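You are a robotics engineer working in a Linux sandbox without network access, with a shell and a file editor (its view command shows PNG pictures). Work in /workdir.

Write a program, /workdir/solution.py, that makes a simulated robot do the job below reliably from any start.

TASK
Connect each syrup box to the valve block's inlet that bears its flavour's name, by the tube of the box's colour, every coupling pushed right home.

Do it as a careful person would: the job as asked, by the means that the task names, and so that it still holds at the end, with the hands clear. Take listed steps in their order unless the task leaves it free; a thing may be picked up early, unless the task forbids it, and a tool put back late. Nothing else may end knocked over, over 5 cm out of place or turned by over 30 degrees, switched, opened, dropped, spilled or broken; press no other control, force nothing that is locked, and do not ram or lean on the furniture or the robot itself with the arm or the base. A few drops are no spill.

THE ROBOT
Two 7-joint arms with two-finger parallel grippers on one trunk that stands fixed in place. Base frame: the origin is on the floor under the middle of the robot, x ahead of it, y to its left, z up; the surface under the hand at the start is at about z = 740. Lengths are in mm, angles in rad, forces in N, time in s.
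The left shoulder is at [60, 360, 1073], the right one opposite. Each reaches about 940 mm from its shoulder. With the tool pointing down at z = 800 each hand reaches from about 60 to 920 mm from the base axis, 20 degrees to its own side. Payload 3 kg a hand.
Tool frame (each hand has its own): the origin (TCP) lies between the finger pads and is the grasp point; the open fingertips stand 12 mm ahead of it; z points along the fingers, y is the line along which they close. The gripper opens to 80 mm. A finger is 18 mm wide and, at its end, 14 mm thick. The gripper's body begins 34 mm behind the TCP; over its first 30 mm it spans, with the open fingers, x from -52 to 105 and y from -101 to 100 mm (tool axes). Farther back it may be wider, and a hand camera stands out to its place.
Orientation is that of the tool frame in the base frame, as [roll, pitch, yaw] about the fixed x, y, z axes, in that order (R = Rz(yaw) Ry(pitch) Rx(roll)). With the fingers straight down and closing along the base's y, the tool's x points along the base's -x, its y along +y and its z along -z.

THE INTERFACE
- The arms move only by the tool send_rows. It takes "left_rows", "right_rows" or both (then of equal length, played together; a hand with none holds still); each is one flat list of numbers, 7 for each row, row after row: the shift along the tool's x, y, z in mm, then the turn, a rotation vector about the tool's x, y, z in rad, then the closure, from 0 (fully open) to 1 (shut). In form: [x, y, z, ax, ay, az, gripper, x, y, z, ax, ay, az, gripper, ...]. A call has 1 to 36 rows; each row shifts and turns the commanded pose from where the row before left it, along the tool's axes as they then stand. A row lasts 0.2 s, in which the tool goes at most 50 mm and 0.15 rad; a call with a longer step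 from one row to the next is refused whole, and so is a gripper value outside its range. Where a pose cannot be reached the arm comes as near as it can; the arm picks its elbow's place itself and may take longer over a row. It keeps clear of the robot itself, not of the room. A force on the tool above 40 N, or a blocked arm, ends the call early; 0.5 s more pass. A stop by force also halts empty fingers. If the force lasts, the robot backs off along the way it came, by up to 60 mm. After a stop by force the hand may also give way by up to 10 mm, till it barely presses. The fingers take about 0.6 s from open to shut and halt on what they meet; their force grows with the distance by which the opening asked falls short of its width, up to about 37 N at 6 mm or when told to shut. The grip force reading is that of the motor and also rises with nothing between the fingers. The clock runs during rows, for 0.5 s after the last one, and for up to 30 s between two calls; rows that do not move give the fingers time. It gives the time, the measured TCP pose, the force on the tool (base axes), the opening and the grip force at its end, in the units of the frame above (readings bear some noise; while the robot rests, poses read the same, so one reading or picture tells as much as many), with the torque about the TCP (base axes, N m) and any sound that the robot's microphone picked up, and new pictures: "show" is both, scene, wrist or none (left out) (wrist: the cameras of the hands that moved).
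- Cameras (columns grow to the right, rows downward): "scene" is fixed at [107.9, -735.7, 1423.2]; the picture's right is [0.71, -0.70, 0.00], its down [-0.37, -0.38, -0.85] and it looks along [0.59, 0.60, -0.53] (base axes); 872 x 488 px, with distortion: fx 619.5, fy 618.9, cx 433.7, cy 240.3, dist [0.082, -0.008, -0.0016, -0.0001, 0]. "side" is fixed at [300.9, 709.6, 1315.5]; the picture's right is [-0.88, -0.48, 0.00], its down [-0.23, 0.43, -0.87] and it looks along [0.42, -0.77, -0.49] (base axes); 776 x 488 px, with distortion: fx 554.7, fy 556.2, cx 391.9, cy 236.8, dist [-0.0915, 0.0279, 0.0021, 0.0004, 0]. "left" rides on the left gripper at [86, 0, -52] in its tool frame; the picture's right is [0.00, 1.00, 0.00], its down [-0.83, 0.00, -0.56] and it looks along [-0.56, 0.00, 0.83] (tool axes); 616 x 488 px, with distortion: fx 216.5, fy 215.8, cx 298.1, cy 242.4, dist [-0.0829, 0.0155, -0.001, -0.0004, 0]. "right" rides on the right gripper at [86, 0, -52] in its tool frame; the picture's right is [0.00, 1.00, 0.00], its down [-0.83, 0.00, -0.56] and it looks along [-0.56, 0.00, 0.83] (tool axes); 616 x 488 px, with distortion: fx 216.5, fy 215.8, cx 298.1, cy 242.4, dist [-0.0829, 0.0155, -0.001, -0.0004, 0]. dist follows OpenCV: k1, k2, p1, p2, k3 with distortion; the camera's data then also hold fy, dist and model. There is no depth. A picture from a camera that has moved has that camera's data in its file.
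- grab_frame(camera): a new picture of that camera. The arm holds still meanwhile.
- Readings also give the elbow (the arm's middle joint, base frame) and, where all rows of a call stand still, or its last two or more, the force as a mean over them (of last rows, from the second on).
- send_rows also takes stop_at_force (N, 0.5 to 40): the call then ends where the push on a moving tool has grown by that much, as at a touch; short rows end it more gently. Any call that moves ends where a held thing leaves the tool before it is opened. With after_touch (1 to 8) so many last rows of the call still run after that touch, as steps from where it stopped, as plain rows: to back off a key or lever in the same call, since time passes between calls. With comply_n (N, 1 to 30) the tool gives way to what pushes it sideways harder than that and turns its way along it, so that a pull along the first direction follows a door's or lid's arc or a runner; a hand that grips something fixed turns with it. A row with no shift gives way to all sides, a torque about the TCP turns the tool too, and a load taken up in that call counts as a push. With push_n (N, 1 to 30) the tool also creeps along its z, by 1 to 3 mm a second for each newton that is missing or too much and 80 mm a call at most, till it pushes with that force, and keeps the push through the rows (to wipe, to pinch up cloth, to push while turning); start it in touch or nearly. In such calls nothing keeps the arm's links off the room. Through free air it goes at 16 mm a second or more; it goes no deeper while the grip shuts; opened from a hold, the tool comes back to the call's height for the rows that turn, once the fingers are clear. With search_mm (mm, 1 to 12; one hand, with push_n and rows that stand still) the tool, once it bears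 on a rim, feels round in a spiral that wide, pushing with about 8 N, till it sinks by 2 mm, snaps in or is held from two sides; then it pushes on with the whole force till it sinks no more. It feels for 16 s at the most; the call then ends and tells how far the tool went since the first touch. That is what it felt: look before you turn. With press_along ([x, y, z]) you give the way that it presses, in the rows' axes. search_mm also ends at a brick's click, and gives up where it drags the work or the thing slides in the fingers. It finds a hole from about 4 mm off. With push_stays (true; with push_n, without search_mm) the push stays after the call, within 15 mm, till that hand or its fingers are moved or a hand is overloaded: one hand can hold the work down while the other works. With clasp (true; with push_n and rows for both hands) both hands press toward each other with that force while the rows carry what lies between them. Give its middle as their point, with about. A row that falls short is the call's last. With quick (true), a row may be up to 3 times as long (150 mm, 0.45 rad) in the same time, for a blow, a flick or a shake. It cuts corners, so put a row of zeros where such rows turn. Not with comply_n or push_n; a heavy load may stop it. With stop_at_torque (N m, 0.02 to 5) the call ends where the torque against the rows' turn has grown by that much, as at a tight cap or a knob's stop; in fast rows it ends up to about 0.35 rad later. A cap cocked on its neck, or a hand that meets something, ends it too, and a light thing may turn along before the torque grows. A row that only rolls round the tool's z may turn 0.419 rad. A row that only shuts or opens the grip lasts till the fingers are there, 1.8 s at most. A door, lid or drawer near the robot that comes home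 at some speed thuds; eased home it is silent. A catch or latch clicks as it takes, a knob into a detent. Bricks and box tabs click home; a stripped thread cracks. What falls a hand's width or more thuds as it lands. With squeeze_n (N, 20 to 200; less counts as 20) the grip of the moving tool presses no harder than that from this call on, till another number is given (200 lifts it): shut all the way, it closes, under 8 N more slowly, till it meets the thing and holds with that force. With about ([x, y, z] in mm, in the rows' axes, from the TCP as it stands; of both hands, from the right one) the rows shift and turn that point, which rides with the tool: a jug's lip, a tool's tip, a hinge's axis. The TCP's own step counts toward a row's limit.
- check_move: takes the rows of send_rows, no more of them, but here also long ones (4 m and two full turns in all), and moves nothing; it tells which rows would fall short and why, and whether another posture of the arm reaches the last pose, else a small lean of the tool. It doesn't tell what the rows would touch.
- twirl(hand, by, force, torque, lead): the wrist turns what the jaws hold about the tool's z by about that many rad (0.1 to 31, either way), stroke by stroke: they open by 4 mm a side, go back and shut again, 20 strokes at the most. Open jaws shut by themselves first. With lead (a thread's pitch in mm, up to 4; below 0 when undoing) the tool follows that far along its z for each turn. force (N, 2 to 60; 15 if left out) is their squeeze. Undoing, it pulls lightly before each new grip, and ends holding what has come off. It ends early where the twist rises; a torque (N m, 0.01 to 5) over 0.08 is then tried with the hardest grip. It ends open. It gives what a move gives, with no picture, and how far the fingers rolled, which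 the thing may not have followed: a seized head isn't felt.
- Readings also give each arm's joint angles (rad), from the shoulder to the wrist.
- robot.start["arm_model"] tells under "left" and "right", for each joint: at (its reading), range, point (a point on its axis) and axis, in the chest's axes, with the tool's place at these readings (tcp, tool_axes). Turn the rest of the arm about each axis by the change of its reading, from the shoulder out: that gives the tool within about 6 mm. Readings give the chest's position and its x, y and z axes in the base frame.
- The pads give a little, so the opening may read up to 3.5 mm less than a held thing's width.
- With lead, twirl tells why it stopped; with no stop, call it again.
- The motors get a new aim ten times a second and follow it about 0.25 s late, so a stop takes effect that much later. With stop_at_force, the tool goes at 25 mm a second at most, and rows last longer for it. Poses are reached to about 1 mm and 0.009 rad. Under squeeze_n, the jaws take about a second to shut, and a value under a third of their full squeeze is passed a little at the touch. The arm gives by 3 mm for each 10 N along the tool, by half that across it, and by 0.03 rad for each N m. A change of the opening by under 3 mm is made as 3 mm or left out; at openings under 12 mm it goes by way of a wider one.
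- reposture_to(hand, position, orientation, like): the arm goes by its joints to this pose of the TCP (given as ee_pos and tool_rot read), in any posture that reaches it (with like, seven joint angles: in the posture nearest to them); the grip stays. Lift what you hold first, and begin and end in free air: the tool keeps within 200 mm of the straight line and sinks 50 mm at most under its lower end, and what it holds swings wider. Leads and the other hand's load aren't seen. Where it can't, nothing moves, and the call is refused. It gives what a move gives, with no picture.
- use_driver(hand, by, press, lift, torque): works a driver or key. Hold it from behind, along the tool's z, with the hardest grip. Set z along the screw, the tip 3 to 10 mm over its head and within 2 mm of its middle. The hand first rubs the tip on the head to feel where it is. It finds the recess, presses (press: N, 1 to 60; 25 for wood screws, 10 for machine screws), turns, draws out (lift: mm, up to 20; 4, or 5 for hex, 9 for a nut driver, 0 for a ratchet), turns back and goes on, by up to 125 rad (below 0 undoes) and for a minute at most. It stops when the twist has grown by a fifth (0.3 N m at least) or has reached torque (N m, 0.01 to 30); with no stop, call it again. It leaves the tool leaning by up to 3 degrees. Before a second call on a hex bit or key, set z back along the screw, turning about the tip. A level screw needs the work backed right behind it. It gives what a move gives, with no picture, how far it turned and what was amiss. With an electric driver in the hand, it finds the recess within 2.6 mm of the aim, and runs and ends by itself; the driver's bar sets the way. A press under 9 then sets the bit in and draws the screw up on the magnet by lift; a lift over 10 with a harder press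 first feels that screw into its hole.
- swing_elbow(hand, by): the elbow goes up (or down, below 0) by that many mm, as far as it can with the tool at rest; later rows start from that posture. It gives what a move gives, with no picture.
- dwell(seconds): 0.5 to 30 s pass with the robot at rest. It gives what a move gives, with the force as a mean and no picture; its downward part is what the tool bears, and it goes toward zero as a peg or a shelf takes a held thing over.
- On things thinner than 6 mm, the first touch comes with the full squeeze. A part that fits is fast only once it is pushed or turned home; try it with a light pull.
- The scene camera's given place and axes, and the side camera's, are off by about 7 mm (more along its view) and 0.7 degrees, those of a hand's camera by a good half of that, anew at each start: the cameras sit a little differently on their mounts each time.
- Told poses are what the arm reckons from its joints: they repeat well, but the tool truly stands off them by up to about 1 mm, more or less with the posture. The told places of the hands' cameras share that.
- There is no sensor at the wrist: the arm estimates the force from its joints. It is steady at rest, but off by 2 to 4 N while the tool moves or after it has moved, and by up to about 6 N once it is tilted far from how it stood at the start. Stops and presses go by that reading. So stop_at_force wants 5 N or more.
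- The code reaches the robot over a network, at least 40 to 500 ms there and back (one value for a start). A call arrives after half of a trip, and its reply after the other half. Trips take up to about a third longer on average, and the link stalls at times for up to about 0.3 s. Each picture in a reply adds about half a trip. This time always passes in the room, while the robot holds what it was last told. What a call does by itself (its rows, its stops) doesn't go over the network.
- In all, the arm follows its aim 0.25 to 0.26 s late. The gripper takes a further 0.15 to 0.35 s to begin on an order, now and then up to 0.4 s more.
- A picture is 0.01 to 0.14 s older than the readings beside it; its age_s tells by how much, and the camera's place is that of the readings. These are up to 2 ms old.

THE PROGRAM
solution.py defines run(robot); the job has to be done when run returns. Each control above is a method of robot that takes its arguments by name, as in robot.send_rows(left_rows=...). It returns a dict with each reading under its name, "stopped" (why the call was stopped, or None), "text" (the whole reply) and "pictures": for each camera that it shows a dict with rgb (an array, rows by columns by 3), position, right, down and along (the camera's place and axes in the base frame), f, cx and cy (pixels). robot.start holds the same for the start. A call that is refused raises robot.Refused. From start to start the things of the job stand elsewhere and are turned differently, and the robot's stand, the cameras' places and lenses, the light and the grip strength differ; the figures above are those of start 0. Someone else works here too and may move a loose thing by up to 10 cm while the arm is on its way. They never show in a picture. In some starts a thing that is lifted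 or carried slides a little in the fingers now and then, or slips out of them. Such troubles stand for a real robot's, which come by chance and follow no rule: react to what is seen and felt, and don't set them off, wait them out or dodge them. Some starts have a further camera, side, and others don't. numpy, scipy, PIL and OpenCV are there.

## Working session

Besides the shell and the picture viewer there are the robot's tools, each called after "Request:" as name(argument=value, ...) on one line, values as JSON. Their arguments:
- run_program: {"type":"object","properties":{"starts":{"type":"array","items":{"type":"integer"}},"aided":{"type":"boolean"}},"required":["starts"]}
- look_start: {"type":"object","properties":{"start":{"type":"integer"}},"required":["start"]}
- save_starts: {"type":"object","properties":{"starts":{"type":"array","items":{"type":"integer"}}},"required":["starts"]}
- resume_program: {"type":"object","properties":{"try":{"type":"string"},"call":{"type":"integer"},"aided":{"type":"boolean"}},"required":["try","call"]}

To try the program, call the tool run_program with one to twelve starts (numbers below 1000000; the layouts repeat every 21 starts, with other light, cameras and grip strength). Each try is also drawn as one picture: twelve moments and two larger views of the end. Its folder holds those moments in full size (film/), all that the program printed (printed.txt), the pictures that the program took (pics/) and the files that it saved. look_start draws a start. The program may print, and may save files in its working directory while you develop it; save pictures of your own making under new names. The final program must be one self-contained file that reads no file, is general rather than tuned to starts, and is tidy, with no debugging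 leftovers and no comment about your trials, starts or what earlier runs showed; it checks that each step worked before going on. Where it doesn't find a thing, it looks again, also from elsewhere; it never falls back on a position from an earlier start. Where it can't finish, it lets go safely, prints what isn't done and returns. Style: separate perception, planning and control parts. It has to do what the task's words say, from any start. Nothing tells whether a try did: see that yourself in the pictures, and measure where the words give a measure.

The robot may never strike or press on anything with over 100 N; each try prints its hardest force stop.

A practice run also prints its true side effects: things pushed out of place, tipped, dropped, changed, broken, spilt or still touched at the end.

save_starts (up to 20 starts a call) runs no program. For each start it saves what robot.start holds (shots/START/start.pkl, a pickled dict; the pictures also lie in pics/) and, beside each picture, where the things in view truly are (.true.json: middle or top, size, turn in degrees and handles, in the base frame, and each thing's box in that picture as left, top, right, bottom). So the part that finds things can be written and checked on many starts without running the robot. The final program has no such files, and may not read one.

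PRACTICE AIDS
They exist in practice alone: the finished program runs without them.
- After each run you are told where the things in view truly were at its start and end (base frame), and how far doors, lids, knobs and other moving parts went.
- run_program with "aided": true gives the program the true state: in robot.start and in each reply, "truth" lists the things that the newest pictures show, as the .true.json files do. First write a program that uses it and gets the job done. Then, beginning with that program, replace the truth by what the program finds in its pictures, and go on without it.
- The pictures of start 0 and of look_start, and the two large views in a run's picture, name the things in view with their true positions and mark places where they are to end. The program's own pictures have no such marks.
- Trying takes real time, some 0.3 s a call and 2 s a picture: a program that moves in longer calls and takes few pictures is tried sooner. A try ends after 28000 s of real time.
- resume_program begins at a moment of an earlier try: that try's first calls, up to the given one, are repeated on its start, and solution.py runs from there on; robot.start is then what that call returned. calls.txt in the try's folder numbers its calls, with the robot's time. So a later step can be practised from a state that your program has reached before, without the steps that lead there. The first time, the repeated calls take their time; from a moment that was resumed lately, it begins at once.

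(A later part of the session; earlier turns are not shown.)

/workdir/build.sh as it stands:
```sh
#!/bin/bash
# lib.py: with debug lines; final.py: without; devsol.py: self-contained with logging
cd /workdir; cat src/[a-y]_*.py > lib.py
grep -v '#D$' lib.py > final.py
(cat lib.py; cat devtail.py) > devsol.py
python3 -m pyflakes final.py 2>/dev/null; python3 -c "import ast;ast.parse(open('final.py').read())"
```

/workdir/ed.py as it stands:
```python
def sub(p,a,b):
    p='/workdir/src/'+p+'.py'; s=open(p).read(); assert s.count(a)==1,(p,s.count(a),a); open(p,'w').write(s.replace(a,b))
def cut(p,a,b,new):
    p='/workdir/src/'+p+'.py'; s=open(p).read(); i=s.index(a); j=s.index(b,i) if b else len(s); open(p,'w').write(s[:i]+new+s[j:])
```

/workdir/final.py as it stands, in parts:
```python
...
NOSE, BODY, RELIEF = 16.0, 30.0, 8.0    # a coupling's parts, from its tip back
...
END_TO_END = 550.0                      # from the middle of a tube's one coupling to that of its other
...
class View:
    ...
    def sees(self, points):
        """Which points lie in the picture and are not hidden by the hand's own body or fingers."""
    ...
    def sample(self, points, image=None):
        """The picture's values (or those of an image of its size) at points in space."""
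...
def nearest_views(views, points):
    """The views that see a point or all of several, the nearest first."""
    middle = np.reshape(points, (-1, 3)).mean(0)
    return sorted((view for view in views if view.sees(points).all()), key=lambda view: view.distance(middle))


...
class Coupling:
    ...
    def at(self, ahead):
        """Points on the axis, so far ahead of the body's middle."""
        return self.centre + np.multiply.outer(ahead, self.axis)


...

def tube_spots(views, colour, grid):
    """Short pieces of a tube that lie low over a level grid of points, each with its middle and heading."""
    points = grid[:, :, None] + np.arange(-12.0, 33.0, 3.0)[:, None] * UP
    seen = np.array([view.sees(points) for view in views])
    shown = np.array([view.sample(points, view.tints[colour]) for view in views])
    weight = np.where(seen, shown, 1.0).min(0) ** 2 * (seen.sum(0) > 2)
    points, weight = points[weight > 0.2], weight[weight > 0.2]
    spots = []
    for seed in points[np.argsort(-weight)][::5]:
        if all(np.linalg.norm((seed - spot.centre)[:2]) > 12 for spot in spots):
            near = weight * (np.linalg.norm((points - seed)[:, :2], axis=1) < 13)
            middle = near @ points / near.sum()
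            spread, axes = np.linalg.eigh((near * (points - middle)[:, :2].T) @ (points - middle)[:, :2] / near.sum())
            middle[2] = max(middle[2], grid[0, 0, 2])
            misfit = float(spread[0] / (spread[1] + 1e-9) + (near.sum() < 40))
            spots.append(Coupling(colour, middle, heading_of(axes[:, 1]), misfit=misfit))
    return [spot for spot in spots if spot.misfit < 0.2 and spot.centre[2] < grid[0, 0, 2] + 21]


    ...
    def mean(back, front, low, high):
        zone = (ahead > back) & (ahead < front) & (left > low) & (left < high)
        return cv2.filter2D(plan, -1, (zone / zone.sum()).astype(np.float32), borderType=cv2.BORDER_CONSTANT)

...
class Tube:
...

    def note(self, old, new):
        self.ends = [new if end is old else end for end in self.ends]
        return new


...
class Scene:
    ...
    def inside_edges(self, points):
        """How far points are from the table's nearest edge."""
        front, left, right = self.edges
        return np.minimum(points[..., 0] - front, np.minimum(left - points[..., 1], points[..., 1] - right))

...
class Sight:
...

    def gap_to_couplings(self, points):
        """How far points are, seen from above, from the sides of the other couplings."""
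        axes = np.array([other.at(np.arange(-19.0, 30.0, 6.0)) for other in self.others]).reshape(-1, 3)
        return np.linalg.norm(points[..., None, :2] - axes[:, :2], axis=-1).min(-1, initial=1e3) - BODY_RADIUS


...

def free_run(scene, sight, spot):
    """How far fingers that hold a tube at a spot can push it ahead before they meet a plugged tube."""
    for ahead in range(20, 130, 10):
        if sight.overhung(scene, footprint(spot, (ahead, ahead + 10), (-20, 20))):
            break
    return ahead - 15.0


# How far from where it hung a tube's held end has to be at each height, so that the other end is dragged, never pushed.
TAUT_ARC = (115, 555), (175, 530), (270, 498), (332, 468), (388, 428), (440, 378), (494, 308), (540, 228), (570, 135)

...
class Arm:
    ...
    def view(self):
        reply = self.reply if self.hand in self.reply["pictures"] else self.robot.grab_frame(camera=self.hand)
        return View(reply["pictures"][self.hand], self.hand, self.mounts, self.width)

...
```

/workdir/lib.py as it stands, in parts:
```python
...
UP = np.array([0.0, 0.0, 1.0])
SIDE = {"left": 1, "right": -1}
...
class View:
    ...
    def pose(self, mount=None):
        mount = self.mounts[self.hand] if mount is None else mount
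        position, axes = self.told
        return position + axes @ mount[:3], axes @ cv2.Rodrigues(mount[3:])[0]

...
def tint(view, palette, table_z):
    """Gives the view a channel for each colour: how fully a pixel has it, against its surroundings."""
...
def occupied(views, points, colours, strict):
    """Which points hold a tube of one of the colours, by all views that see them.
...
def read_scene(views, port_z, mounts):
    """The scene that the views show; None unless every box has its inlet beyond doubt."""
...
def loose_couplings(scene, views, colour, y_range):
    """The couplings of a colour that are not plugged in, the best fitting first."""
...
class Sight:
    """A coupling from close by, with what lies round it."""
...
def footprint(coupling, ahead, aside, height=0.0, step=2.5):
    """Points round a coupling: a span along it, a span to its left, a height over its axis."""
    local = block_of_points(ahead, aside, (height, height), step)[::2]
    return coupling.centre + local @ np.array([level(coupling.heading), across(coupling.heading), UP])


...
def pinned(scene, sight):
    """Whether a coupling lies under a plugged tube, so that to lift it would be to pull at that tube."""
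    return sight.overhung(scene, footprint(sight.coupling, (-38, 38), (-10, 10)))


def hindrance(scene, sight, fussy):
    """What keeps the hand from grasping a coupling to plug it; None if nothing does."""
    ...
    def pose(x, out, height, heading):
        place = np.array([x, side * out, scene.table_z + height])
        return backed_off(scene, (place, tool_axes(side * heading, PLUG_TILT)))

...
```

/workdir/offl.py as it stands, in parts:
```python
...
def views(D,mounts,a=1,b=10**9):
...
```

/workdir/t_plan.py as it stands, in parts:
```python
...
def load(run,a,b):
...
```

```bash
cd /workdir; cat offl.py; cat > t_118.py <<'E'
from offl import *
import pickle,sys
D='runs/036_start118'
mounts={h:np.zeros(6) for h in SIDE}
vs=views(D,mounts)
if not os.path.exists('s118.pkl'):
    sv=[v for v in vs if v.n>0][:20]
    s=read_scene(sv,792.,mounts)
    pickle.dump((s,mounts),open('s118.pkl','wb'))
s,m=pickle.load(open('s118.pkl','rb')); mounts.update(m)
print(s.edges,s.palette,np.abs(s.palette),np.degrees(np.angle(s.palette)))
for t in s.tubes[1:]: t.box.plugged=t.inlet.plugged=True
for ns in ((656,658,659),(668,669,670),(680,681,682)):
    w=[v for v in vs if v.n in ns]
    for v in w: v.opening=25; tint(v,s.palette,s.table_z)
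    y=w[1].pose()[0][1]
    c=loose_couplings(s,w,0,(y-230,y+230))[0]
    sight=Sight(c,w,[])
    pts=footprint(c,(-38,38),(-10,10)); col=pts+np.arange(0,56,4.)[:,None,None]*UP
    print(c.centre,c.misfit,pinned(s,sight),hindrance(s,sight,True),[occupied(w,col,[k],True).sum() for k in range(1,5)])
    if ns[0]==656:
        out=[np.hstack([v.rgb[...,::-1].astype(np.uint8),cv2.cvtColor((255*v.tints[3]).astype(np.uint8),cv2.COLOR_GRAY2BGR),cv2.cvtColor((255*v.tints[4]).astype(np.uint8),cv2.COLOR_GRAY2BGR)]) for v in w]
        cv2.imwrite('view/a.jpg',cv2.resize(np.vstack(out),None,fx=0.75,fy=0.75))
E
python3 t_118.py
```

```text
from lib import *
import json,glob,os,pickle
np.set_printoptions(precision=1,suppress=True,linewidth=200)
def views(D,mounts,a=1,b=10**9):
    out=[]
    for f in sorted(glob.glob(D+'/pics/*.png'),key=lambda f:int(os.path.basename(f).split('_')[0])):
        n,h=os.path.basename(f)[:-4].split('_')[:2]
        if h in SIDE and a<=int(n)<=b:
            d=json.load(open(f[:-4]+'.json')); d['rgb']=cv2.imread(f)[:,:,::-1]
            v=View(d,h,mounts); v.n=int(n); out.append(v)
    return out
(np.float64(539.55385162375), np.float64(539.3827540472265), np.float64(-661.0446029799692)) [ 0.5+0.3j  0.1+0.7j -0.4+0.1j -0.2-0.6j  0.2-0.4j] [0.6 0.7 0.4 0.6 0.5] [  31.    81.8  166.5 -105.3  -69.4]
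[689.4 456.7 747.5] 0.09380701880896469 True there is no room for the fingers [np.int64(0), np.int64(0), np.int64(0), np.int64(8)]
[677.2 511.4 747.5] 0.0940726125424361 True there is no room for the fingers [np.int64(0), np.int64(0), np.int64(0), np.int64(21)]
[666.8 575.9 736.2] 0.10871122651184179 True there is no room for the fingers [np.int64(1), np.int64(0), np.int64(0), np.int64(11)]
```

View /workdir/view/a.jpg

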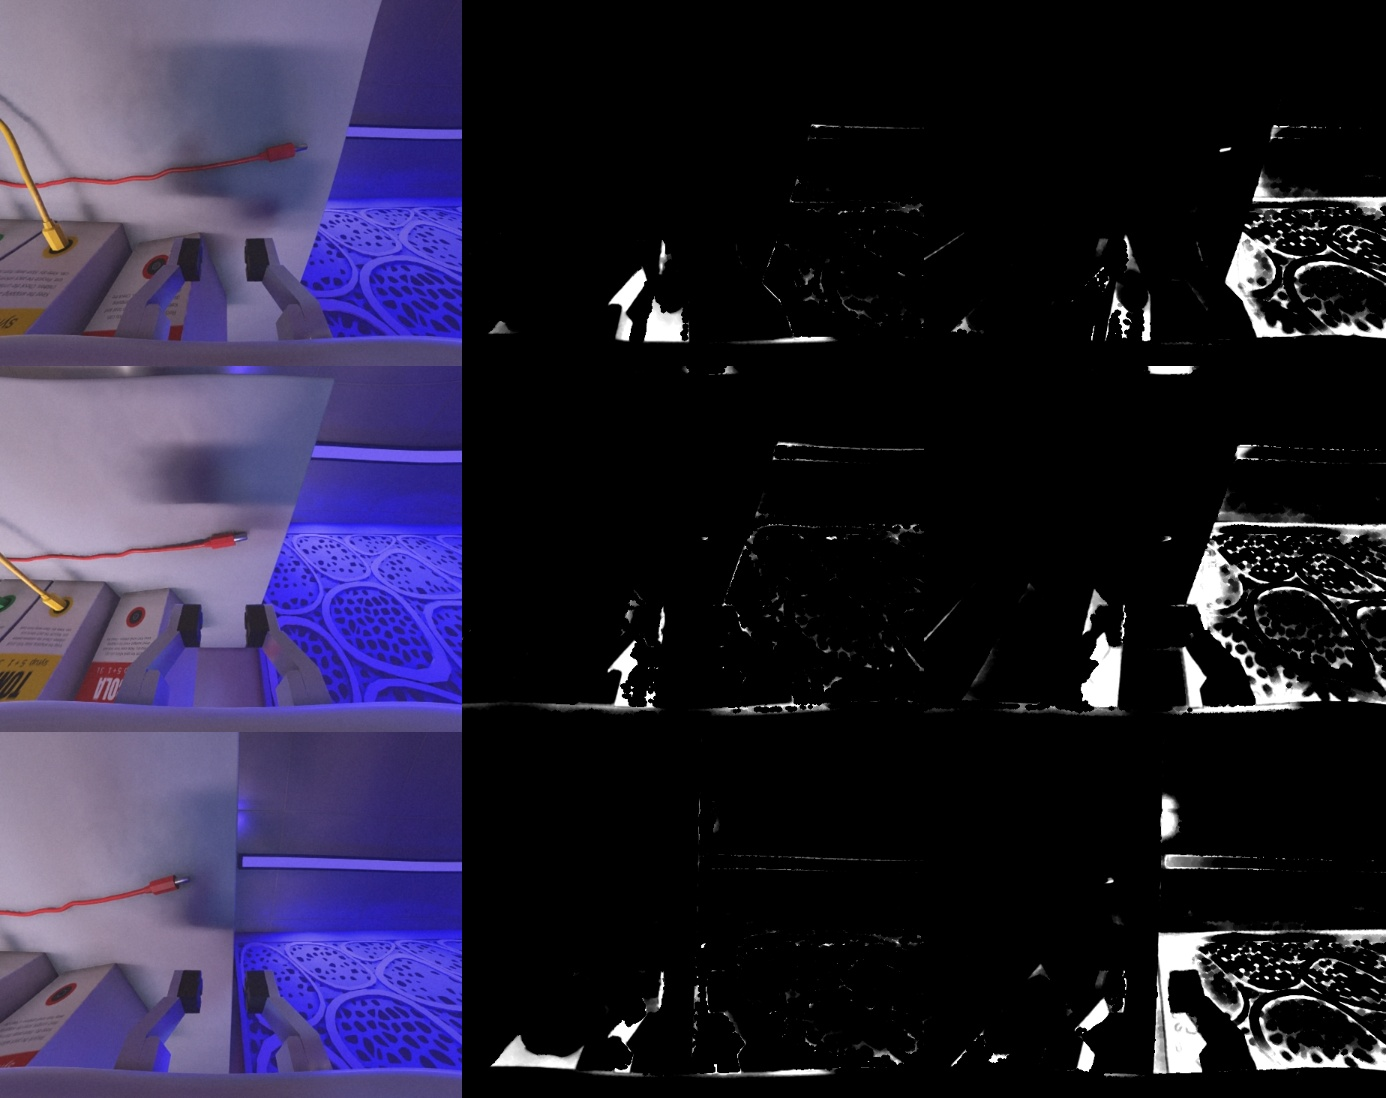

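```bash
cd /workdir; cat >> t_118.py <<'E'
    m=occupied(w,col,[4],True); P=col[m]-c.centre
    print(np.column_stack([P@c.axis,np.linalg.norm(P-np.outer(P@c.axis,c.axis),axis=1)]).T)
E
python3 t_118.py; grep -n "occupied(\|crowded(\|overhung(" src/*.py | cut -c1-170; cat ed.py; cat lg.sh
```

```text
(np.float64(539.55385162375), np.float64(539.3827540472265), np.float64(-661.0446029799692)) [ 0.5+0.3j  0.1+0.7j -0.4+0.1j -0.2-0.6j  0.2-0.4j] [0.6 0.7 0.4 0.6 0.5] [  31.    81.8  166.5 -105.3  -69.4]
[689.4 456.7 747.5] 0.09380701880896469 True there is no room for the fingers [np.int64(0), np.int64(0), np.int64(0), np.int64(8)]
[[25.7 28.2 25.7 28.2 23.3 25.7 28.2 25.7]
 [ 3.3  3.3  1.1  1.1  4.2  4.2  4.2  4.2]]
[677.2 511.4 747.5] 0.0940726125424361 True there is no room for the fingers [np.int64(0), np.int64(0), np.int64(0), np.int64(21)]
[[30.6 30.6 33.1 30.6 33.1 35.5 38.  25.7 20.8 23.3 25.7 28.2 30.6 38.  20.8 23.3 23.3 25.7 28.2 20.8 25.7]
 [ 5.6  7.8  7.8 10.  10.  10.  10.   5.2  4.2  4.2  4.2  4.2  4.2 10.8  8.1  8.1  8.1  8.1  8.1 12.1 12.1]]
[666.8 575.9 736.2] 0.10871122651184179 True there is no room for the fingers [np.int64(1), np.int64(0), np.int64(0), np.int64(11)]
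[[ 22.9 -35.   17.4 -35.7 -35.7 -33.3 -34.   30.4  32.8 -34.7 -34.5]
 [  4.4   7.3   7.4   4.2   6.1   5.9   8.   18.1  18.6  11.5  20.6]]
src/e_tubes.py:49:def occupied(views, points, colours, strict):
src/f_scene.py:302:    return occupied(nearest_views(views, points)[:4], points, [colour], strict=False).mean() > 0.4
src/g_grasps.py:43:    def crowded(self, scene, points, strict=False):
src/g_grasps.py:45:        return occupied(self.views, points, colours, strict)
src/g_grasps.py:47:    def overhung(self, scene, points):
src/g_grasps.py:51:        return bool(colours) and occupied(self.views, column, colours, strict=True).sum() > 5
src/g_grasps.py:106:    return sight.overhung(scene, footprint(sight.coupling, (-38, 38), (-10, 10)))
src/g_grasps.py:112:        return any(sight.crowded(scene, zone(coupling, height), strict=True).sum() > 5 for height in heights)
src/g_grasps.py:119:    if (sight.crowded(scene, under_fingers(coupling, -4.5)).sum() > 3 or aloft(under_fingers, (6, 14, 24))
src/g_grasps.py:152:    aloft = np.any([sight.crowded(scene, grid + height * UP, strict=True) for height in range(18, 54, 6)], axis=0)
src/g_grasps.py:154:                          for taken in (sight.crowded(scene, grid), aloft))
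src/g_grasps.py:206:                or sight.overhung(scene, footprint(spot, (-18, 18), (-23, 23), step=4))):
src/g_grasps.py:214:                cost = (away + 15 * heading + 40 * tilt + 60 * (sight.crowded(scene, beside, strict=True).sum() > 2)
src/g_grasps.py:224:        if sight.overhung(scene, footprint(spot, (ahead, ahead + 10), (-20, 20))):
def sub(p,a,b):
    p='/workdir/src/'+p+'.py'; s=open(p).read(); assert s.count(a)==1,(p,s.count(a),a); open(p,'w').write(s.replace(a,b))
def cut(p,a,b,new):
    p='/workdir/src/'+p+'.py'; s=open(p).read(); i=s.index(a); j=s.index(b,i) if b else len(s); open(p,'w').write(s[:i]+new+s[j:])
#!/bin/bash
# lg.sh RUN [from] [to]
python3 - "$@" <<'PY'
import sys,re
a=int(sys.argv[2]) if len(sys.argv)>2 else 0; b=int(sys.argv[3]) if len(sys.argv)>3 else 10**6
for l in open(f'/workdir/runs/{sys.argv[1]}/log.txt'):
    m=re.match(r'\[(\d+) (\d+)s\]',l)
    if m and a<=int(m[1])<=b:
        l=re.sub(r'(?<=.)\[\d+ \d+s\]','',l); l=re.sub(r' \d+s\]',']',l,count=1); l=re.sub(r' +',' ',l).replace('[ ','[').replace('coupling ','c').replace('heading','h').replace('pitch','p').replace('it is too ','').replace('there is no room for the','no room').replace('moving it to','->').replace('. ',' ').replace('.]',']')
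        print(l.rstrip()[:150])
PY
```

```bash
cd /workdir; cp -r src src_v7; python3 - <<'E'
from ed import *
cut('e_tubes','def occupied(','def tube_spots','''def occupied(views, points, strict):
    """For each colour, which points hold a tube of that colour, by all views that see them.

    Unless strict, a view that shows another tube there counts as blocked, not as a denial.
    """
    seen = np.array([view.sees(points) for view in views])[:, None]
    tints = np.array([[view.sample(points, channel) > 0.4 for channel in view.tints] for view in views])
    denied = ~(tints if strict else tints.any(1, keepdims=True)) & seen
    return (tints & seen).any(0) & ~denied.any(0) & (seen.sum(0) > 1)


''')
sub('f_scene','return occupied(nearest_views(views, points)[:4], points, [colour], strict=False).mean() > 0.4','return occupied(nearest_views(views, points)[:4], points, strict=False)[colour].mean() > 0.4')
sub('f_scene','''    def note(self, old, new):''','''    def may_pass(self, points):
        """Which points it is long enough to pass through, from where it is plugged in."""
        anchors = [port.centre for port in (self.box, self.inlet) if port.plugged]
        return sum(np.linalg.norm(points - anchor, axis=-1) for anchor in anchors) < END_TO_END + 60

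    def note(self, old, new):''')
cut('g_grasps','    def crowded(','    def gap_to_couplings','''    def crossed(self, tubes, points, strict):
        """Which points another of some tubes passes through. The coupling's bare nose may mirror any colour."""
        shown, nose = occupied(self.views, points, strict), self.coupling.at(BODY / 2 + np.arange(0.0, NOSE + 1, 4.0))
        found = [shown[tube.colour] & tube.may_pass(points) for tube in tubes if tube.colour != self.coupling.colour]
        return np.any(found, axis=0) & (np.linalg.norm(points[..., None, :] - nose, axis=-1).min(-1) > 6)

    def crowded(self, scene, points, strict=False):
        return self.crossed(scene.tubes, points, strict)

    def overhung(self, scene, points):
        """Whether a tube that is plugged in passes over points on the table."""
        return self.crossed(scene.looped, points + np.arange(0.0, 56.0, 4.0)[:, None, None] * UP, True).sum() > 5

''')
cut('g_grasps','def free_run(','# How far from where it hung','''def free_run(scene, sight, spot):
    """How far fingers that hold a tube at a spot can push it ahead: not to a plugged tube, nor near an edge."""
    for ahead in range(20, 130, 10):
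        if (scene.inside_edges(sight.coupling.centre + ahead * spot.axis) < 40
                or sight.overhung(scene, footprint(spot, (ahead, ahead + 10), (-20, 20)))):
            break
    return ahead - 15.0


''')
E
./build.sh; python3 t_names.py; sed -i 's/,\[occupied(w,col,\[k\],True).sum() for k in range(1,5)\])/,occupied(w,col,True).sum((1,2)))/; /m=occupied/d; /np.column_stack/d' t_118.py; python3 t_118.py; awk 'length>120' final.py
```

```text
(np.float64(539.55385162375), np.float64(539.3827540472265), np.float64(-661.0446029799692)) [ 0.5+0.3j  0.1+0.7j -0.4+0.1j -0.2-0.6j  0.2-0.4j] [0.6 0.7 0.4 0.6 0.5] [  31.    81.8  166.5 -105.3  -69.4]
[689.4 456.7 747.5] 0.09380701880896469 False None [377   0   0   0   8]
[677.2 511.4 747.5] 0.0940726125424361 False None [389   0   0   0  21]
[666.8 575.9 736.2] 0.10871122651184179 False None [386   1   0   0  11]
```

```bash
cd /workdir; cp devsol.py solution.py
```

```text
(no output)
```

Request:
run_program(starts=[118,116,113,105,121,124,108,110,111,114,115,117], aided=true)

```text
start 118: the program ran to its end; ended at 1642 s after 625 calls; force stops 0; side effects: none; picture: runs/037_start118/film.png
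truly, at the start (base frame, mm): red tube middle [729.0, 27.0, 744.0]; red coupling middle [735.0, 301.0, 748.0], turned 93.0 degrees; red coupling middle [722.0, -247.0, 748.0], turned 7.0 degrees; yellow tube middle [654.0, -111.0, 744.0]; yellow coupling middle [640.0, 162.0, 748.0], turned 4.0 degrees; yellow coupling middle [666.0, -385.0, 748.0], turned 178.0 degrees; green tube middle [753.0, -76.0, 744.0]; green coupling middle [768.0, 197.0, 748.0], turned 93.0 degrees; green coupling middle [736.0, -350.0, 748.0], turned 6.0 degrees; blue tube middle [705.0, -89.0, 744.0]; blue coupling middle [706.0, 185.0, 748.0], turned 24.0 degrees; blue coupling middle [704.0, -363.0, 748.0], turned 13.0 degrees; purple tube middle [611.0, -34.0, 744.0]; purple coupling middle [608.0, 240.0, 748.0], turned 4.0 degrees; purple coupling middle [617.0, -308.0, 748.0], turned 170.0 degrees; tonic syrup box middle [880.0, 190.0, 840.0], turned -90.0 degrees
truly, at the end (base frame, mm): red tube middle [675.0, 138.0, 772.0]; red coupling middle [783.0, -16.0, 792.0], turned 26.0 degrees; red coupling middle [812.0, 305.0, 792.0], turned 105.0 degrees; yellow tube middle [657.0, 44.0, 769.0]; yellow coupling middle [783.0, -100.0, 792.0], turned 38.0 degrees; yellow coupling middle [784.0, 190.0, 792.0], turned 96.0 degrees; green tube middle [654.0, -48.0, 766.0]; green coupling middle [784.0, 80.0, 792.0], turned -90.0 degrees; green coupling middle [784.0, -184.0, 792.0], turned -90.0 degrees; blue tube middle [649.0, -171.0, 769.0]; blue coupling middle [784.0, -280.0, 792.0], turned 88.0 degrees; blue coupling middle [784.0, -58.0, 792.0], turned 98.0 degrees; purple tube middle [668.0, -266.0, 767.0]; purple coupling middle [815.0, -394.0, 792.0], turned 79.0 degrees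; purple coupling middle [784.0, -142.0, 792.0], turned 160.0 degrees

start 116: the program ran to its end; ended at 1878 s after 666 calls; force stops 0; side effects: none; picture: runs/037_start116/film.png
truly, at the start (base frame, mm): red tube middle [725.0, 77.0, 744.0]; red coupling middle [730.0, 351.0, 748.0], turned 94.0 degrees; red coupling middle [721.0, -197.0, 748.0], turned 7.0 degrees; yellow tube middle [605.0, -71.0, 744.0]; yellow coupling middle [627.0, 202.0, 748.0], turned -3.0 degrees; yellow coupling middle [580.0, -344.0, 748.0], turned 170.0 degrees; green tube middle [748.0, -44.0, 744.0]; green coupling middle [743.0, 230.0, 748.0], turned 97.0 degrees; green coupling middle [750.0, -318.0, 748.0], turned 10.0 degrees; blue tube middle [693.0, -61.0, 744.0]; blue coupling middle [693.0, 213.0, 748.0], turned 24.0 degrees; blue coupling middle [693.0, -336.0, 748.0], turned 13.0 degrees; purple tube middle [631.0, 45.0, 744.0]; purple coupling middle [644.0, 319.0, 748.0], turned 0.0 degrees; purple coupling middle [620.0, -229.0, 748.0], turned 167.0 degrees; berry syrup box middle [871.0, -346.0, 840.0], turned -89.0 degrees
truly, at the end (base frame, mm): red tube middle [659.0, 181.0, 770.0]; red coupling middle [784.0, 34.0, 792.0], turned 83.0 degrees; red coupling middle [781.0, 349.0, 792.0], turned 106.0 degrees; yellow tube middle [657.0, 95.0, 768.0]; yellow coupling middle [784.0, -50.0, 792.0], turned -43.0 degrees; yellow coupling middle [783.0, 240.0, 792.0], turned -154.0 degrees; green tube middle [654.0, -3.0, 765.0]; green coupling middle [783.0, 130.0, 792.0], turned -89.0 degrees; green coupling middle [784.0, -134.0, 792.0], turned -91.0 degrees; blue tube middle [648.0, -121.0, 768.0]; blue coupling middle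 [783.0, -230.0, 792.0], turned 83.0 degrees; blue coupling middle [783.0, -8.0, 792.0], turned 96.0 degrees; purple tube middle [649.0, -221.0, 766.0]; purple coupling middle [774.0, -349.0, 792.0], turned -89.0 degrees; purple coupling middle [783.0, -92.0, 792.0], turned 169.0 degrees

start 113: the program ran to its end; ended at 1816 s after 644 calls; force stops 0; side effects: none; picture: runs/037_start113/film.png
truly, at the start (base frame, mm): red tube middle [743.0, 35.0, 744.0]; red coupling middle [768.0, 308.0, 748.0], turned 85.0 degrees; red coupling middle [718.0, -238.0, 748.0], turned 3.0 degrees; yellow tube middle [622.0, -37.0, 744.0]; yellow coupling middle [622.0, 237.0, 748.0], turned 1.0 degrees; yellow coupling middle [620.0, -311.0, 748.0], turned 175.0 degrees; green tube middle [758.0, -59.0, 744.0]; green coupling middle [770.0, 214.0, 748.0], turned 125.0 degrees; green coupling middle [744.0, -333.0, 748.0], turned 15.0 degrees; blue tube middle [703.0, -68.0, 744.0]; blue coupling middle [694.0, 205.0, 748.0], turned 27.0 degrees; blue coupling middle [711.0, -342.0, 748.0], turned 35.0 degrees; purple tube middle [652.0, 83.0, 744.0]; purple coupling middle [641.0, 357.0, 748.0], turned 5.0 degrees; purple coupling middle [666.0, -191.0, 748.0], turned 172.0 degrees; tonic syrup box middle [880.0, 240.0, 840.0], turned -90.0 degrees
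truly, at the end (base frame, mm): red tube middle [662.0, 193.0, 767.0]; red coupling middle [784.0, 34.0, 792.0], turned -28.0 degrees; red coupling middle [782.0, 353.0, 792.0], turned 95.0 degrees; yellow tube middle [658.0, 95.0, 765.0]; yellow coupling middle [784.0, -50.0, 792.0], turned 6.0 degrees; yellow coupling middle [783.0, 240.0, 792.0], turned 99.0 degrees; green tube middle [655.0, -3.0, 764.0]; green coupling middle [784.0, 130.0, 792.0], turned 35.0 degrees; green coupling middle [784.0, -134.0, 792.0], turned -174.0 degrees; blue tube middle [649.0, -121.0, 768.0]; blue coupling middle [784.0, -230.0, 792.0], turned 126.0 degrees; blue coupling middle [784.0, -8.0, 792.0], turned -140.0 degrees; purple tube middle [657.0, -222.0, 767.0]; purple coupling middle [790.0, -348.0, 792.0], turned 96.0 degrees; purple coupling middle [784.0, -92.0, 792.0], turned 171.0 degrees

start 105: the program ran to its end; ended at 1514 s after 587 calls; force stops 0; side effects: none; picture: runs/037_start105/film.png
truly, at the start (base frame, mm): red tube middle [730.0, 8.0, 744.0]; red coupling middle [718.0, 281.0, 748.0], turned 100.0 degrees; red coupling middle [769.0, -263.0, 748.0], turned 71.0 degrees; yellow tube middle [654.0, -217.0, 744.0]; yellow coupling middle [610.0, 52.0, 748.0], turned 9.0 degrees; yellow coupling middle [711.0, -484.0, 748.0], turned 50.0 degrees; green tube middle [773.0, -106.0, 744.0]; green coupling middle [749.0, 167.0, 748.0], turned 91.0 degrees; green coupling middle [794.0, -379.0, 748.0], turned 15.0 degrees; blue tube middle [698.0, -114.0, 744.0]; blue coupling middle [702.0, 160.0, 748.0], turned 43.0 degrees; blue coupling middle [711.0, -387.0, 748.0], turned 48.0 degrees; purple tube middle [649.0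, 3.0, 744.0]; purple coupling middle [635.0, 276.0, 748.0], turned 17.0 degrees; purple coupling middle [643.0, -271.0, 748.0], turned -95.0 degrees; tonic syrup box middle [880.0, 190.0, 840.0], turned -90.0 degrees
truly, at the end (base frame, mm): red tube middle [682.0, 148.0, 770.0]; red coupling middle [784.0, -16.0, 792.0], turned 67.0 degrees; red coupling middle [823.0, 305.0, 791.0], turned 94.0 degrees; yellow tube middle [658.0, 44.0, 765.0]; yellow coupling middle [784.0, -100.0, 792.0], turned -10.0 degrees; yellow coupling middle [783.0, 190.0, 792.0], turned 95.0 degrees; green tube middle [655.0, -53.0, 764.0]; green coupling middle [784.0, 80.0, 792.0], turned 26.0 degrees; green coupling middle [784.0, -184.0, 792.0], turned 150.0 degrees; blue tube middle [649.0, -172.0, 768.0]; blue coupling middle [783.0, -280.0, 792.0], turned 98.0 degrees; blue coupling middle [783.0, -58.0, 792.0], turned 142.0 degrees; purple tube middle [666.0, -269.0, 767.0]; purple coupling middle [811.0, -392.0, 792.0], turned 85.0 degrees; purple coupling middle [784.0, -142.0, 792.0], turned 180.0 degrees

start 121: the program ran to its end; ended at 1632 s after 647 calls; force stops 0; side effects: none; picture: runs/037_start121/film.png
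truly, at the start (base frame, mm): red tube middle [736.0, 98.0, 744.0]; red coupling middle [753.0, 371.0, 748.0], turned 91.0 degrees; red coupling middle [718.0, -176.0, 748.0], turned 5.0 degrees; yellow tube middle [608.0, -101.0, 744.0]; yellow coupling middle [616.0, 173.0, 748.0], turned 7.0 degrees; yellow coupling middle [595.0, -374.0, 748.0], turned 56.0 degrees; green tube middle [760.0, -106.0, 744.0]; green coupling middle [755.0, 168.0, 748.0], turned 97.0 degrees; green coupling middle [764.0, -380.0, 748.0], turned 10.0 degrees; blue tube middle [696.0, -147.0, 744.0]; blue coupling middle [701.0, 127.0, 748.0], turned 23.0 degrees; blue coupling middle [690.0, -421.0, 748.0], turned 12.0 degrees; purple tube middle [631.0, 11.0, 746.0]; purple coupling middle [680.0, 280.0, 748.0], turned -2.0 degrees; purple coupling middle [537.0, -243.0, 748.0], turned -180.0 degrees; tonic syrup box middle [880.0, 240.0, 840.0], turned -90.0 degrees
truly, at the end (base frame, mm): red tube middle [661.0, 192.0, 770.0]; red coupling middle [784.0, 34.0, 792.0], turned 70.0 degrees; red coupling middle [784.0, 350.0, 792.0], turned 92.0 degrees; yellow tube middle [657.0, 95.0, 768.0]; yellow coupling middle [784.0, -50.0, 792.0], turned 64.0 degrees; yellow coupling middle [784.0, 240.0, 792.0], turned 89.0 degrees; green tube middle [654.0, -3.0, 765.0]; green coupling middle [783.0, 130.0, 792.0], turned -89.0 degrees; green coupling middle [784.0, -134.0, 792.0], turned -91.0 degrees; blue tube middle [648.0, -120.0, 769.0]; blue coupling middle [783.0, -230.0, 791.0], turned 84.0 degrees; blue coupling middle [783.0, -8.0, 792.0], turned 101.0 degrees; purple tube middle [652.0, -215.0, 766.0]; purple coupling middle [781.0, -345.0, 792.0], turned 81.0 degrees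; purple coupling middle [784.0, -92.0, 792.0], turned 125.0 degrees

start 124: the program ran to its end; ended at 3516 s after 1365 calls; force stops 12, the hardest at 40 N; side effects: none; picture: runs/037_start124/film.png
truly, at the start (base frame, mm): red tube middle [720.0, -3.0, 744.0]; red coupling middle [716.0, 271.0, 748.0], turned 93.0 degrees; red coupling middle [723.0, -277.0, 748.0], turned 9.0 degrees; yellow tube middle [637.0, 9.0, 744.0]; yellow coupling middle [635.0, 283.0, 748.0], turned 2.0 degrees; yellow coupling middle [636.0, -265.0, 748.0], turned 176.0 degrees; green tube middle [752.0, -85.0, 744.0]; green coupling middle [752.0, 189.0, 748.0], turned 86.0 degrees; green coupling middle [749.0, -359.0, 748.0], turned 9.0 degrees; blue tube middle [689.0, -125.0, 744.0]; blue coupling middle [691.0, 149.0, 748.0], turned 38.0 degrees; blue coupling middle [684.0, -400.0, 748.0], turned 33.0 degrees; purple tube middle [673.0, 40.0, 744.0]; purple coupling middle [679.0, 314.0, 748.0], turned 15.0 degrees; purple coupling middle [654.0, -234.0, 748.0], turned 66.0 degrees; tonic syrup box middle [880.0, 190.0, 840.0], turned -90.0 degrees
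truly, at the end (base frame, mm): red tube middle [644.0, 131.0, 767.0]; red coupling middle [784.0, -16.0, 792.0], turned 38.0 degrees; red coupling middle [749.0, 299.0, 792.0], turned 121.0 degrees; yellow tube middle [658.0, 45.0, 767.0]; yellow coupling middle [784.0, -100.0, 792.0], turned -18.0 degrees; yellow coupling middle [784.0, 190.0, 792.0], turned -93.0 degrees; green tube middle [654.0, -52.0, 765.0]; green coupling middle [783.0, 80.0, 792.0], turned -88.0 degrees; green coupling middle [784.0, -184.0, 792.0], turned -91.0 degrees; blue tube middle [654.0, -253.0, 768.0]; blue coupling middle [646.0, -516.0, 754.0], turned -63.0 degrees; blue coupling middle [784.0, -58.0, 792.0], turned 121.0 degrees; purple tube middle [652.0, -266.0, 765.0]; purple coupling middle [784.0, -390.0, 792.0], turned -51.0 degrees; purple coupling middle [783.0, -142.0, 792.0], turned -128.0 degrees
[258] Looking again, since the coupling was not seen where it was expected.
[565] Looking again, since the coupling did not snap into the port.
[725] Looking again, since the coupling could not be freed.
[887] Looking again, since the coupling could not be freed.
[1014] Looking again, since the coupling could not be freed.
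[1145] Looking again, since the coupling could not be freed.
[1271] Looking again, since the coupling did not snap into the port.
[1365] Not done: the tube of box 4 from the left is not in its box.

start 108: the program ran to its end; ended at 1803 s after 697 calls; force stops 1, the hardest at 40 N; side effects: none; picture: runs/037_start108/film.png
truly, at the start (base frame, mm): red tube middle [746.0, 97.0, 745.0]; red coupling middle [749.0, 370.0, 748.0], turned 166.0 degrees; red coupling middle [783.0, -173.0, 748.0], turned -8.0 degrees; yellow tube middle [605.0, -21.0, 744.0]; yellow coupling middle [623.0, 253.0, 748.0], turned -2.0 degrees; yellow coupling middle [585.0, -294.0, 748.0], turned 171.0 degrees; green tube middle [769.0, -95.0, 744.0]; green coupling middle [772.0, 179.0, 748.0], turned 62.0 degrees; green coupling middle [764.0, -369.0, 748.0], turned 25.0 degrees; blue tube middle [712.0, -93.0, 744.0]; blue coupling middle [726.0, 180.0, 748.0], turned 17.0 degrees; blue coupling middle [720.0, -367.0, 748.0], turned 58.0 degrees; purple tube middle [685.0, 48.0, 744.0]; purple coupling middle [702.0, 322.0, 748.0], turned 4.0 degrees; purple coupling middle [672.0, -225.0, 748.0], turned 125.0 degrees; tonic syrup box middle [880.0, 240.0, 840.0], turned -90.0 degrees
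truly, at the end (base frame, mm): red tube middle [659.0, 183.0, 768.0]; red coupling middle [784.0, 34.0, 792.0], turned 21.0 degrees; red coupling middle [779.0, 353.0, 792.0], turned 103.0 degrees; yellow tube middle [658.0, 95.0, 765.0]; yellow coupling middle [784.0, -50.0, 792.0], turned 29.0 degrees; yellow coupling middle [784.0, 240.0, 792.0], turned 99.0 degrees; green tube middle [655.0, -2.0, 764.0]; green coupling middle [783.0, 130.0, 792.0], turned 8.0 degrees; green coupling middle [784.0, -134.0, 792.0], turned -95.0 degrees; blue tube middle [649.0, -121.0, 768.0]; blue coupling middle [784.0, -230.0, 792.0], turned -145.0 degrees; blue coupling middle [784.0, -8.0, 792.0], turned -129.0 degrees; purple tube middle [653.0, -218.0, 766.0]; purple coupling middle [784.0, -340.0, 792.0], turned 44.0 degrees; purple coupling middle [784.0, -92.0, 792.0], turned -106.0 degrees
[197] Looking again, since the coupling could not be freed.

start 110: the program ran to its end; ended at 1728 s after 634 calls; force stops 0; side effects: none; picture: runs/037_start110/film.png
truly, at the start (base frame, mm): red tube middle [729.0, 22.0, 745.0]; red coupling middle [704.0, 294.0, 748.0], turned -79.0 degrees; red coupling middle [731.0, -252.0, 748.0], turned 17.0 degrees; yellow tube middle [611.0, -93.0, 744.0]; yellow coupling middle [620.0, 181.0, 748.0], turned 11.0 degrees; yellow coupling middle [599.0, -367.0, 748.0], turned 176.0 degrees; green tube middle [749.0, -73.0, 744.0]; green coupling middle [754.0, 201.0, 748.0], turned 88.0 degrees; green coupling middle [741.0, -347.0, 748.0], turned 8.0 degrees; blue tube middle [701.0, -70.0, 745.0]; blue coupling middle [699.0, 203.0, 748.0], turned -84.0 degrees; blue coupling middle [671.0,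 -342.0, 748.0], turned 5.0 degrees; purple tube middle [677.0, 114.0, 745.0]; purple coupling middle [744.0, 378.0, 748.0], turned 11.0 degrees; purple coupling middle [557.0, -130.0, 748.0], turned -125.0 degrees
truly, at the end (base frame, mm): red tube middle [667.0, 196.0, 770.0]; red coupling middle [783.0, 34.0, 792.0], turned 12.0 degrees; red coupling middle [794.0, 356.0, 791.0], turned 111.0 degrees; yellow tube middle [657.0, 94.0, 768.0]; yellow coupling middle [784.0, -50.0, 792.0], turned 52.0 degrees; yellow coupling middle [784.0, 240.0, 792.0], turned 113.0 degrees; green tube middle [654.0, -1.0, 766.0]; green coupling middle [784.0, 130.0, 792.0], turned -90.0 degrees; green coupling middle [783.0, -134.0, 792.0], turned -90.0 degrees; blue tube middle [649.0, -121.0, 768.0]; blue coupling middle [784.0, -230.0, 791.0], turned -52.0 degrees; blue coupling middle [784.0, -8.0, 792.0], turned 165.0 degrees; purple tube middle [652.0, -225.0, 766.0]; purple coupling middle [781.0, -350.0, 792.0], turned 75.0 degrees; purple coupling middle [783.0, -92.0, 792.0], turned 110.0 degrees

start 111: the program ran to its end; ended at 1682 s after 672 calls; force stops 0; side effects: none; picture: runs/037_start111/film.png
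truly, at the start (base frame, mm): red tube middle [743.0, 141.0, 744.0]; red coupling middle [755.0, 415.0, 748.0], turned 39.0 degrees; red coupling middle [732.0, -133.0, 748.0], turned 13.0 degrees; yellow tube middle [595.0, 42.0, 744.0]; yellow coupling middle [624.0, 308.0, 748.0], turned -13.0 degrees; yellow coupling middle [649.0, -222.0, 748.0], turned 180.0 degrees; green tube middle [754.0, 19.0, 744.0]; green coupling middle [776.0, 292.0, 748.0], turned 43.0 degrees; green coupling middle [743.0, -255.0, 748.0], turned 19.0 degrees; blue tube middle [679.0, -67.0, 744.0]; blue coupling middle [701.0, 206.0, 748.0], turned 23.0 degrees; blue coupling middle [656.0, -340.0, 748.0], turned 22.0 degrees; purple tube middle [621.0, 131.0, 745.0]; purple coupling middle [680.0, 397.0, 748.0], turned 1.0 degrees; purple coupling middle [520.0, -121.0, 732.0], turned -132.0 degrees; berry syrup box middle [884.0, -302.0, 840.0], turned -96.0 degrees
truly, at the end (base frame, mm): red tube middle [660.0, 241.0, 768.0]; red coupling middle [784.0, 84.0, 792.0], turned -75.0 degrees; red coupling middle [778.0, 405.0, 792.0], turned 101.0 degrees; yellow tube middle [658.0, 145.0, 767.0]; yellow coupling middle [783.0, 0.0, 792.0], turned -41.0 degrees; yellow coupling middle [784.0, 290.0, 792.0], turned 97.0 degrees; green tube middle [655.0, 48.0, 764.0]; green coupling middle [784.0, 180.0, 792.0], turned 28.0 degrees; green coupling middle [784.0, -84.0, 792.0], turned -99.0 degrees; blue tube middle [649.0, -71.0, 766.0]; blue coupling middle [784.0, -180.0, 792.0], turned 86.0 degrees; blue coupling middle [783.0, 42.0, 792.0], turned 167.0 degrees; purple tube middle [654.0, -165.0, 766.0]; purple coupling middle [788.0, -292.0, 792.0], turned -98.0 degrees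; purple coupling middle [784.0, -42.0, 792.0], turned 157.0 degrees

start 114: the program ran to its end; ended at 2081 s after 694 calls; force stops 0; side effects: none; picture: runs/037_start114/film.png
truly, at the start (base frame, mm): red tube middle [720.0, 30.0, 744.0]; red coupling middle [717.0, 304.0, 748.0], turned 95.0 degrees; red coupling middle [724.0, -244.0, 748.0], turned 9.0 degrees; yellow tube middle [653.0, -144.0, 744.0]; yellow coupling middle [607.0, 124.0, 748.0], turned 4.0 degrees; yellow coupling middle [657.0, -417.0, 748.0], turned 170.0 degrees; green tube middle [751.0, -108.0, 744.0]; green coupling middle [760.0, 166.0, 748.0], turned 94.0 degrees; green coupling middle [739.0, -382.0, 748.0], turned 7.0 degrees; blue tube middle [703.0, -76.0, 744.0]; blue coupling middle [700.0, 198.0, 748.0], turned 25.0 degrees; blue coupling middle [705.0, -350.0, 748.0], turned 13.0 degrees; purple tube middle [615.0, 48.0, 744.0]; purple coupling middle [660.0, 318.0, 748.0], turned 5.0 degrees; purple coupling middle [602.0, -224.0, 748.0], turned 151.0 degrees; lagoon syrup box middle [880.0, -230.0, 840.0], turned -90.0 degrees
truly, at the end (base frame, mm): red tube middle [651.0, 188.0, 770.0]; red coupling middle [784.0, 34.0, 792.0], turned 53.0 degrees; red coupling middle [762.0, 355.0, 792.0], turned 95.0 degrees; yellow tube middle [657.0, 95.0, 769.0]; yellow coupling middle [784.0, -50.0, 792.0], turned 60.0 degrees; yellow coupling middle [783.0, 240.0, 792.0], turned 126.0 degrees; green tube middle [654.0, -2.0, 766.0]; green coupling middle [784.0, 130.0, 792.0], turned -90.0 degrees; green coupling middle [784.0, -134.0, 792.0], turned -90.0 degrees; blue tube middle [649.0, -121.0, 769.0]; blue coupling middle [784.0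, -230.0, 792.0], turned 85.0 degrees; blue coupling middle [783.0, -8.0, 792.0], turned -164.0 degrees; purple tube middle [657.0, -218.0, 767.0]; purple coupling middle [792.0, -345.0, 792.0], turned -107.0 degrees; purple coupling middle [784.0, -92.0, 792.0], turned -158.0 degrees; cola syrup box middle [858.0, 362.0, 840.0], turned -86.0 degrees
[50] Looking again, since the tube slipped out of the fingers.

start 115: the program ran to its end; ended at 2297 s after 797 calls; force stops 1, the hardest at 40 N; side effects: none; picture: runs/037_start115/film.png
truly, at the start (base frame, mm): red tube middle [723.0, 58.0, 744.0]; red coupling middle [723.0, 332.0, 748.0], turned 97.0 degrees; red coupling middle [722.0, -216.0, 748.0], turned 9.0 degrees; yellow tube middle [603.0, -19.0, 744.0]; yellow coupling middle [571.0, 253.0, 748.0], turned 8.0 degrees; yellow coupling middle [633.0, -292.0, 748.0], turned -178.0 degrees; green tube middle [759.0, -92.0, 744.0]; green coupling middle [768.0, 182.0, 748.0], turned 85.0 degrees; green coupling middle [748.0, -366.0, 748.0], turned 7.0 degrees; blue tube middle [673.0, -14.0, 746.0]; blue coupling middle [637.0, 257.0, 748.0], turned -169.0 degrees; blue coupling middle [711.0, -285.0, 748.0], turned 8.0 degrees; purple tube middle [674.0, 39.0, 747.0]; purple coupling middle [677.0, 313.0, 748.0], turned -3.0 degrees; purple coupling middle [663.0, -233.0, 748.0], turned 173.0 degrees
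truly, at the end (base frame, mm): red tube middle [662.0, 191.0, 768.0]; red coupling middle [784.0, 35.0, 792.0], turned 63.0 degrees; red coupling middle [783.0, 350.0, 792.0], turned 99.0 degrees; yellow tube middle [658.0, 96.0, 766.0]; yellow coupling middle [783.0, -50.0, 792.0], turned -20.0 degrees; yellow coupling middle [784.0, 240.0, 792.0], turned -135.0 degrees; green tube middle [655.0, -5.0, 765.0]; green coupling middle [783.0, 130.0, 792.0], turned -21.0 degrees; green coupling middle [784.0, -134.0, 792.0], turned -94.0 degrees; blue tube middle [651.0, -118.0, 766.0]; blue coupling middle [784.0, -8.0, 792.0], turned -91.0 degrees; blue coupling middle [784.0, -230.0, 792.0], turned -88.0 degrees; purple tube middle [662.0, -216.0, 767.0]; purple coupling middle [803.0, -343.0, 792.0], turned 108.0 degrees; purple coupling middle [784.0, -92.0, 792.0], turned 120.0 degrees
[540] Looking again, since the coupling did not snap into the port.

start 117: the program ran to its end; ended at 1766 s after 708 calls; force stops 1, the hardest at 40 N; side effects: none; picture: runs/037_start117/film.png
truly, at the start (base frame, mm): red tube middle [718.0, 88.0, 746.0]; red coupling middle [722.0, 359.0, 748.0], turned 137.0 degrees; red coupling middle [765.0, -180.0, 749.0], turned -75.0 degrees; yellow tube middle [627.0, -99.0, 748.0]; yellow coupling middle [586.0, 171.0, 748.0], turned -167.0 degrees; yellow coupling middle [654.0, -372.0, 748.0], turned 1.0 degrees; green tube middle [753.0, -103.0, 745.0]; green coupling middle [777.0, 169.0, 749.0], turned -101.0 degrees; green coupling middle [750.0, -377.0, 748.0], turned 32.0 degrees; blue tube middle [744.0, -10.0, 746.0]; blue coupling middle [755.0, 263.0, 748.0], turned -178.0 degrees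; blue coupling middle [715.0, -283.0, 748.0], turned -7.0 degrees; purple tube middle [677.0, 11.0, 748.0]; purple coupling middle [698.0, 284.0, 748.0], turned 180.0 degrees; purple coupling middle [630.0, -258.0, 749.0], turned -16.0 degrees
truly, at the end (base frame, mm): red tube middle [657.0, 190.0, 768.0]; red coupling middle [783.0, 34.0, 792.0], turned 72.0 degrees; red coupling middle [775.0, 353.0, 792.0], turned 99.0 degrees; yellow tube middle [658.0, 96.0, 766.0]; yellow coupling middle [784.0, -50.0, 792.0], turned -60.0 degrees; yellow coupling middle [784.0, 240.0, 792.0], turned -145.0 degrees; green tube middle [655.0, -2.0, 764.0]; green coupling middle [784.0, 130.0, 792.0], turned -56.0 degrees; green coupling middle [784.0, -134.0, 792.0], turned -93.0 degrees; blue tube middle [649.0, -120.0, 767.0]; blue coupling middle [784.0, -230.0, 792.0], turned -72.0 degrees; blue coupling middle [784.0, -8.0, 792.0], turned -93.0 degrees; purple tube middle [658.0, -220.0, 766.0]; purple coupling middle [793.0, -349.0, 792.0], turned 63.0 degrees; purple coupling middle [784.0, -92.0, 792.0], turned 119.0 degrees
```

```bash
cd /workdir; ./lg.sh 037_start124 480 760 | grep -v "rolls\|saved" | cut -c1-150
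```

```text
[482] scan 0~:710,-66/665,476 3~:698,-579/690,-39
[482] == tube 3
[486] c3 at [698.2 -580.6 748.1], h -88 p 0: None
[492] grip [0.4 0.2 0.7] [-1.7 -1.7 -1.1] 14.7
[501] peek [617 -498 1294] r662,478,9 r707,-66,8 b615,-606,64 b617,-481,546
[504] peek [628 -43 877] r662,478,9 r707,-66,8 b633,-548,9 b629,-26,129
[517] found 11.6 off [-0 0.7 0.4] 12.3/-10 12.9/-13 13.3/-11 16.6/-7! 16.9/-9 16.9/1 True
[520] peek [741 -58 844] r662,478,9 r707,-66,8 b611,-482,9
[525] c3 at [609.4 -478.5 748.1], h -78 p 0: None
[531] grip [-0.6 0.2 0.1] [-0.8 -1.5 -1 ] 14.7
[533] port off by [array([0.8, 1 , 0 ])]
[550] found 5.8 off [0 -3.3 -5.2] 6.3/-10 6.4/-8 6.6/-10 6.9/-8 8.1/-10 10.1/-7 12.2/-12 13.5/-14 False
[551] port off by [array([0.2, 0.8, 0 ])]
[565] found 15.9 off [0 -4 -3.2] 16.2/-9 17.8/-10 18.9/-10 21.4/-9 23.6/-8 False
[565] Looking again, since the cdid not snap into the port.
[584] scan 0~:708,-66/665,476 3:638,-513
[584] == tube 3
[588] c3 at [638.3 -512.5 751.2], h -86 p 14: its nose points up
[589] -> [638 -528] by [90 0]
[593] STOP stopped in row 1 (right hand): the force on the tool passed its limit at 40 N (the readings are from after the
[593] grip [0.1 0 -1.1] [-0.4 0.3 0.8] 28.5
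[596] hauling it to [638 -464] from [633.9 -449.3 745 ] [-88 0 0] True
[600] grip [-0.7 0.1 -0.8] [-0.4 0.9 -0.8] 5.3
[608] c3 at [641 -505.3 751.3], h -82 p 14: its nose points up
[609] -> [602 -520] by [90 0]
[614] grip [1.1 -0.2 -1.3] [0 -1.9 2.9] 28.1
[623] c3 at [602.7 -507.2 751.1], h -92 p 14: its nose points up
[624] -> [602 -522] by [90 0]
[631] STOP stopped in row 1 (right hand): the force on the tool passed its limit at 40 N (the readings are from after the
[631] grip [0.2 -0.1 -0.7] [-0.2 -1.7 1.3] 32.2
[634] hauling it to [603 -472] from [604.3 -457.1 743.4] [-92 180 0] True
[640] grip [0.3 -0.4 -0.7] [-1.6 0.7 2 ] 5.3
[648] c3 at [601.2 -504.7 751.6], h -94 p 15: its nose points up
[649] -> [626 -490] by [90 0]
[655] grip [0.1 0.6 -1.2] [-1.2 0.1 0.3] 28.1
[663] c3 at [623.9 -488.6 752.3], h -85 p 15: its nose points up
[664] -> [668 -504] by [90 0]
[668] STOP stopped in row 1 (right hand): the force on the tool passed its limit at 40 N (the readings are from after the
[668] grip [1.3 -0.2 -1 ] [0.1 0.7 1.9] 32.2
[671] hauling it to [664 -428] from [614.8 -413.3 746.7] [-82 0 0] True
[674] grip [-0.4 -0.4 -0.5] [-1.3 1.4 -1.1] 5.3
[682] c3 at [657.9 -502.4 752.1], h -85 p 15: its nose points up
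[683] -> [632 -487] by [90 0]
[688] grip [0.4 0.4 -1.3] [0.1 0.4 1.1] 28.1
[696] c3 at [632.2 -487.6 752.1], h -84 p 16: its nose points up
[697] -> [674 -503] by [90 0]
[701] STOP stopped in row 1 (right hand): the force on the tool passed its limit at 40 N (the readings are from after the
[701] grip [0.5 -0.1 -1 ] [-1.2 0 0.6] 32.0
[704] hauling it to [668 -399] from [616.6 -384.7 751.1] [-80 0 0] True
[707] grip [0.6 -0 -1 ] [-0.1 -0.3 1.3] 5.3
[715] c3 at [663.2 -499.9 751.2], h -80 p 15: its nose points up
[716] -> [596 -515] by [90 0]
[720] grip [0.3 -0.1 -1.1] [1.1 -1.8 0.1] 28.1
[725] Looking again, since the ccould not be freed.
[738] scan 0~:707,-66/665,476 3:595,-507
[738] == tube 3
[743] c3 at [596 -507.1 751.3], h -95 p 14: its nose points up
[744] -> [620 -522] by [90 0]
[749] STOP stopped in row 1 (right hand): the force on the tool passed its limit at 40 N (the readings are from after the
[749] grip [0.3 -0.4 -1.2] [0.1 -0.2 1 ] 28.1
[752] hauling it to [619 -465] from [600.5 -451 743.8] [-94 180 0] True
[758] grip [-0.9 0.3 -1.1] [-1.1 0.2 0.7] 5.3
```

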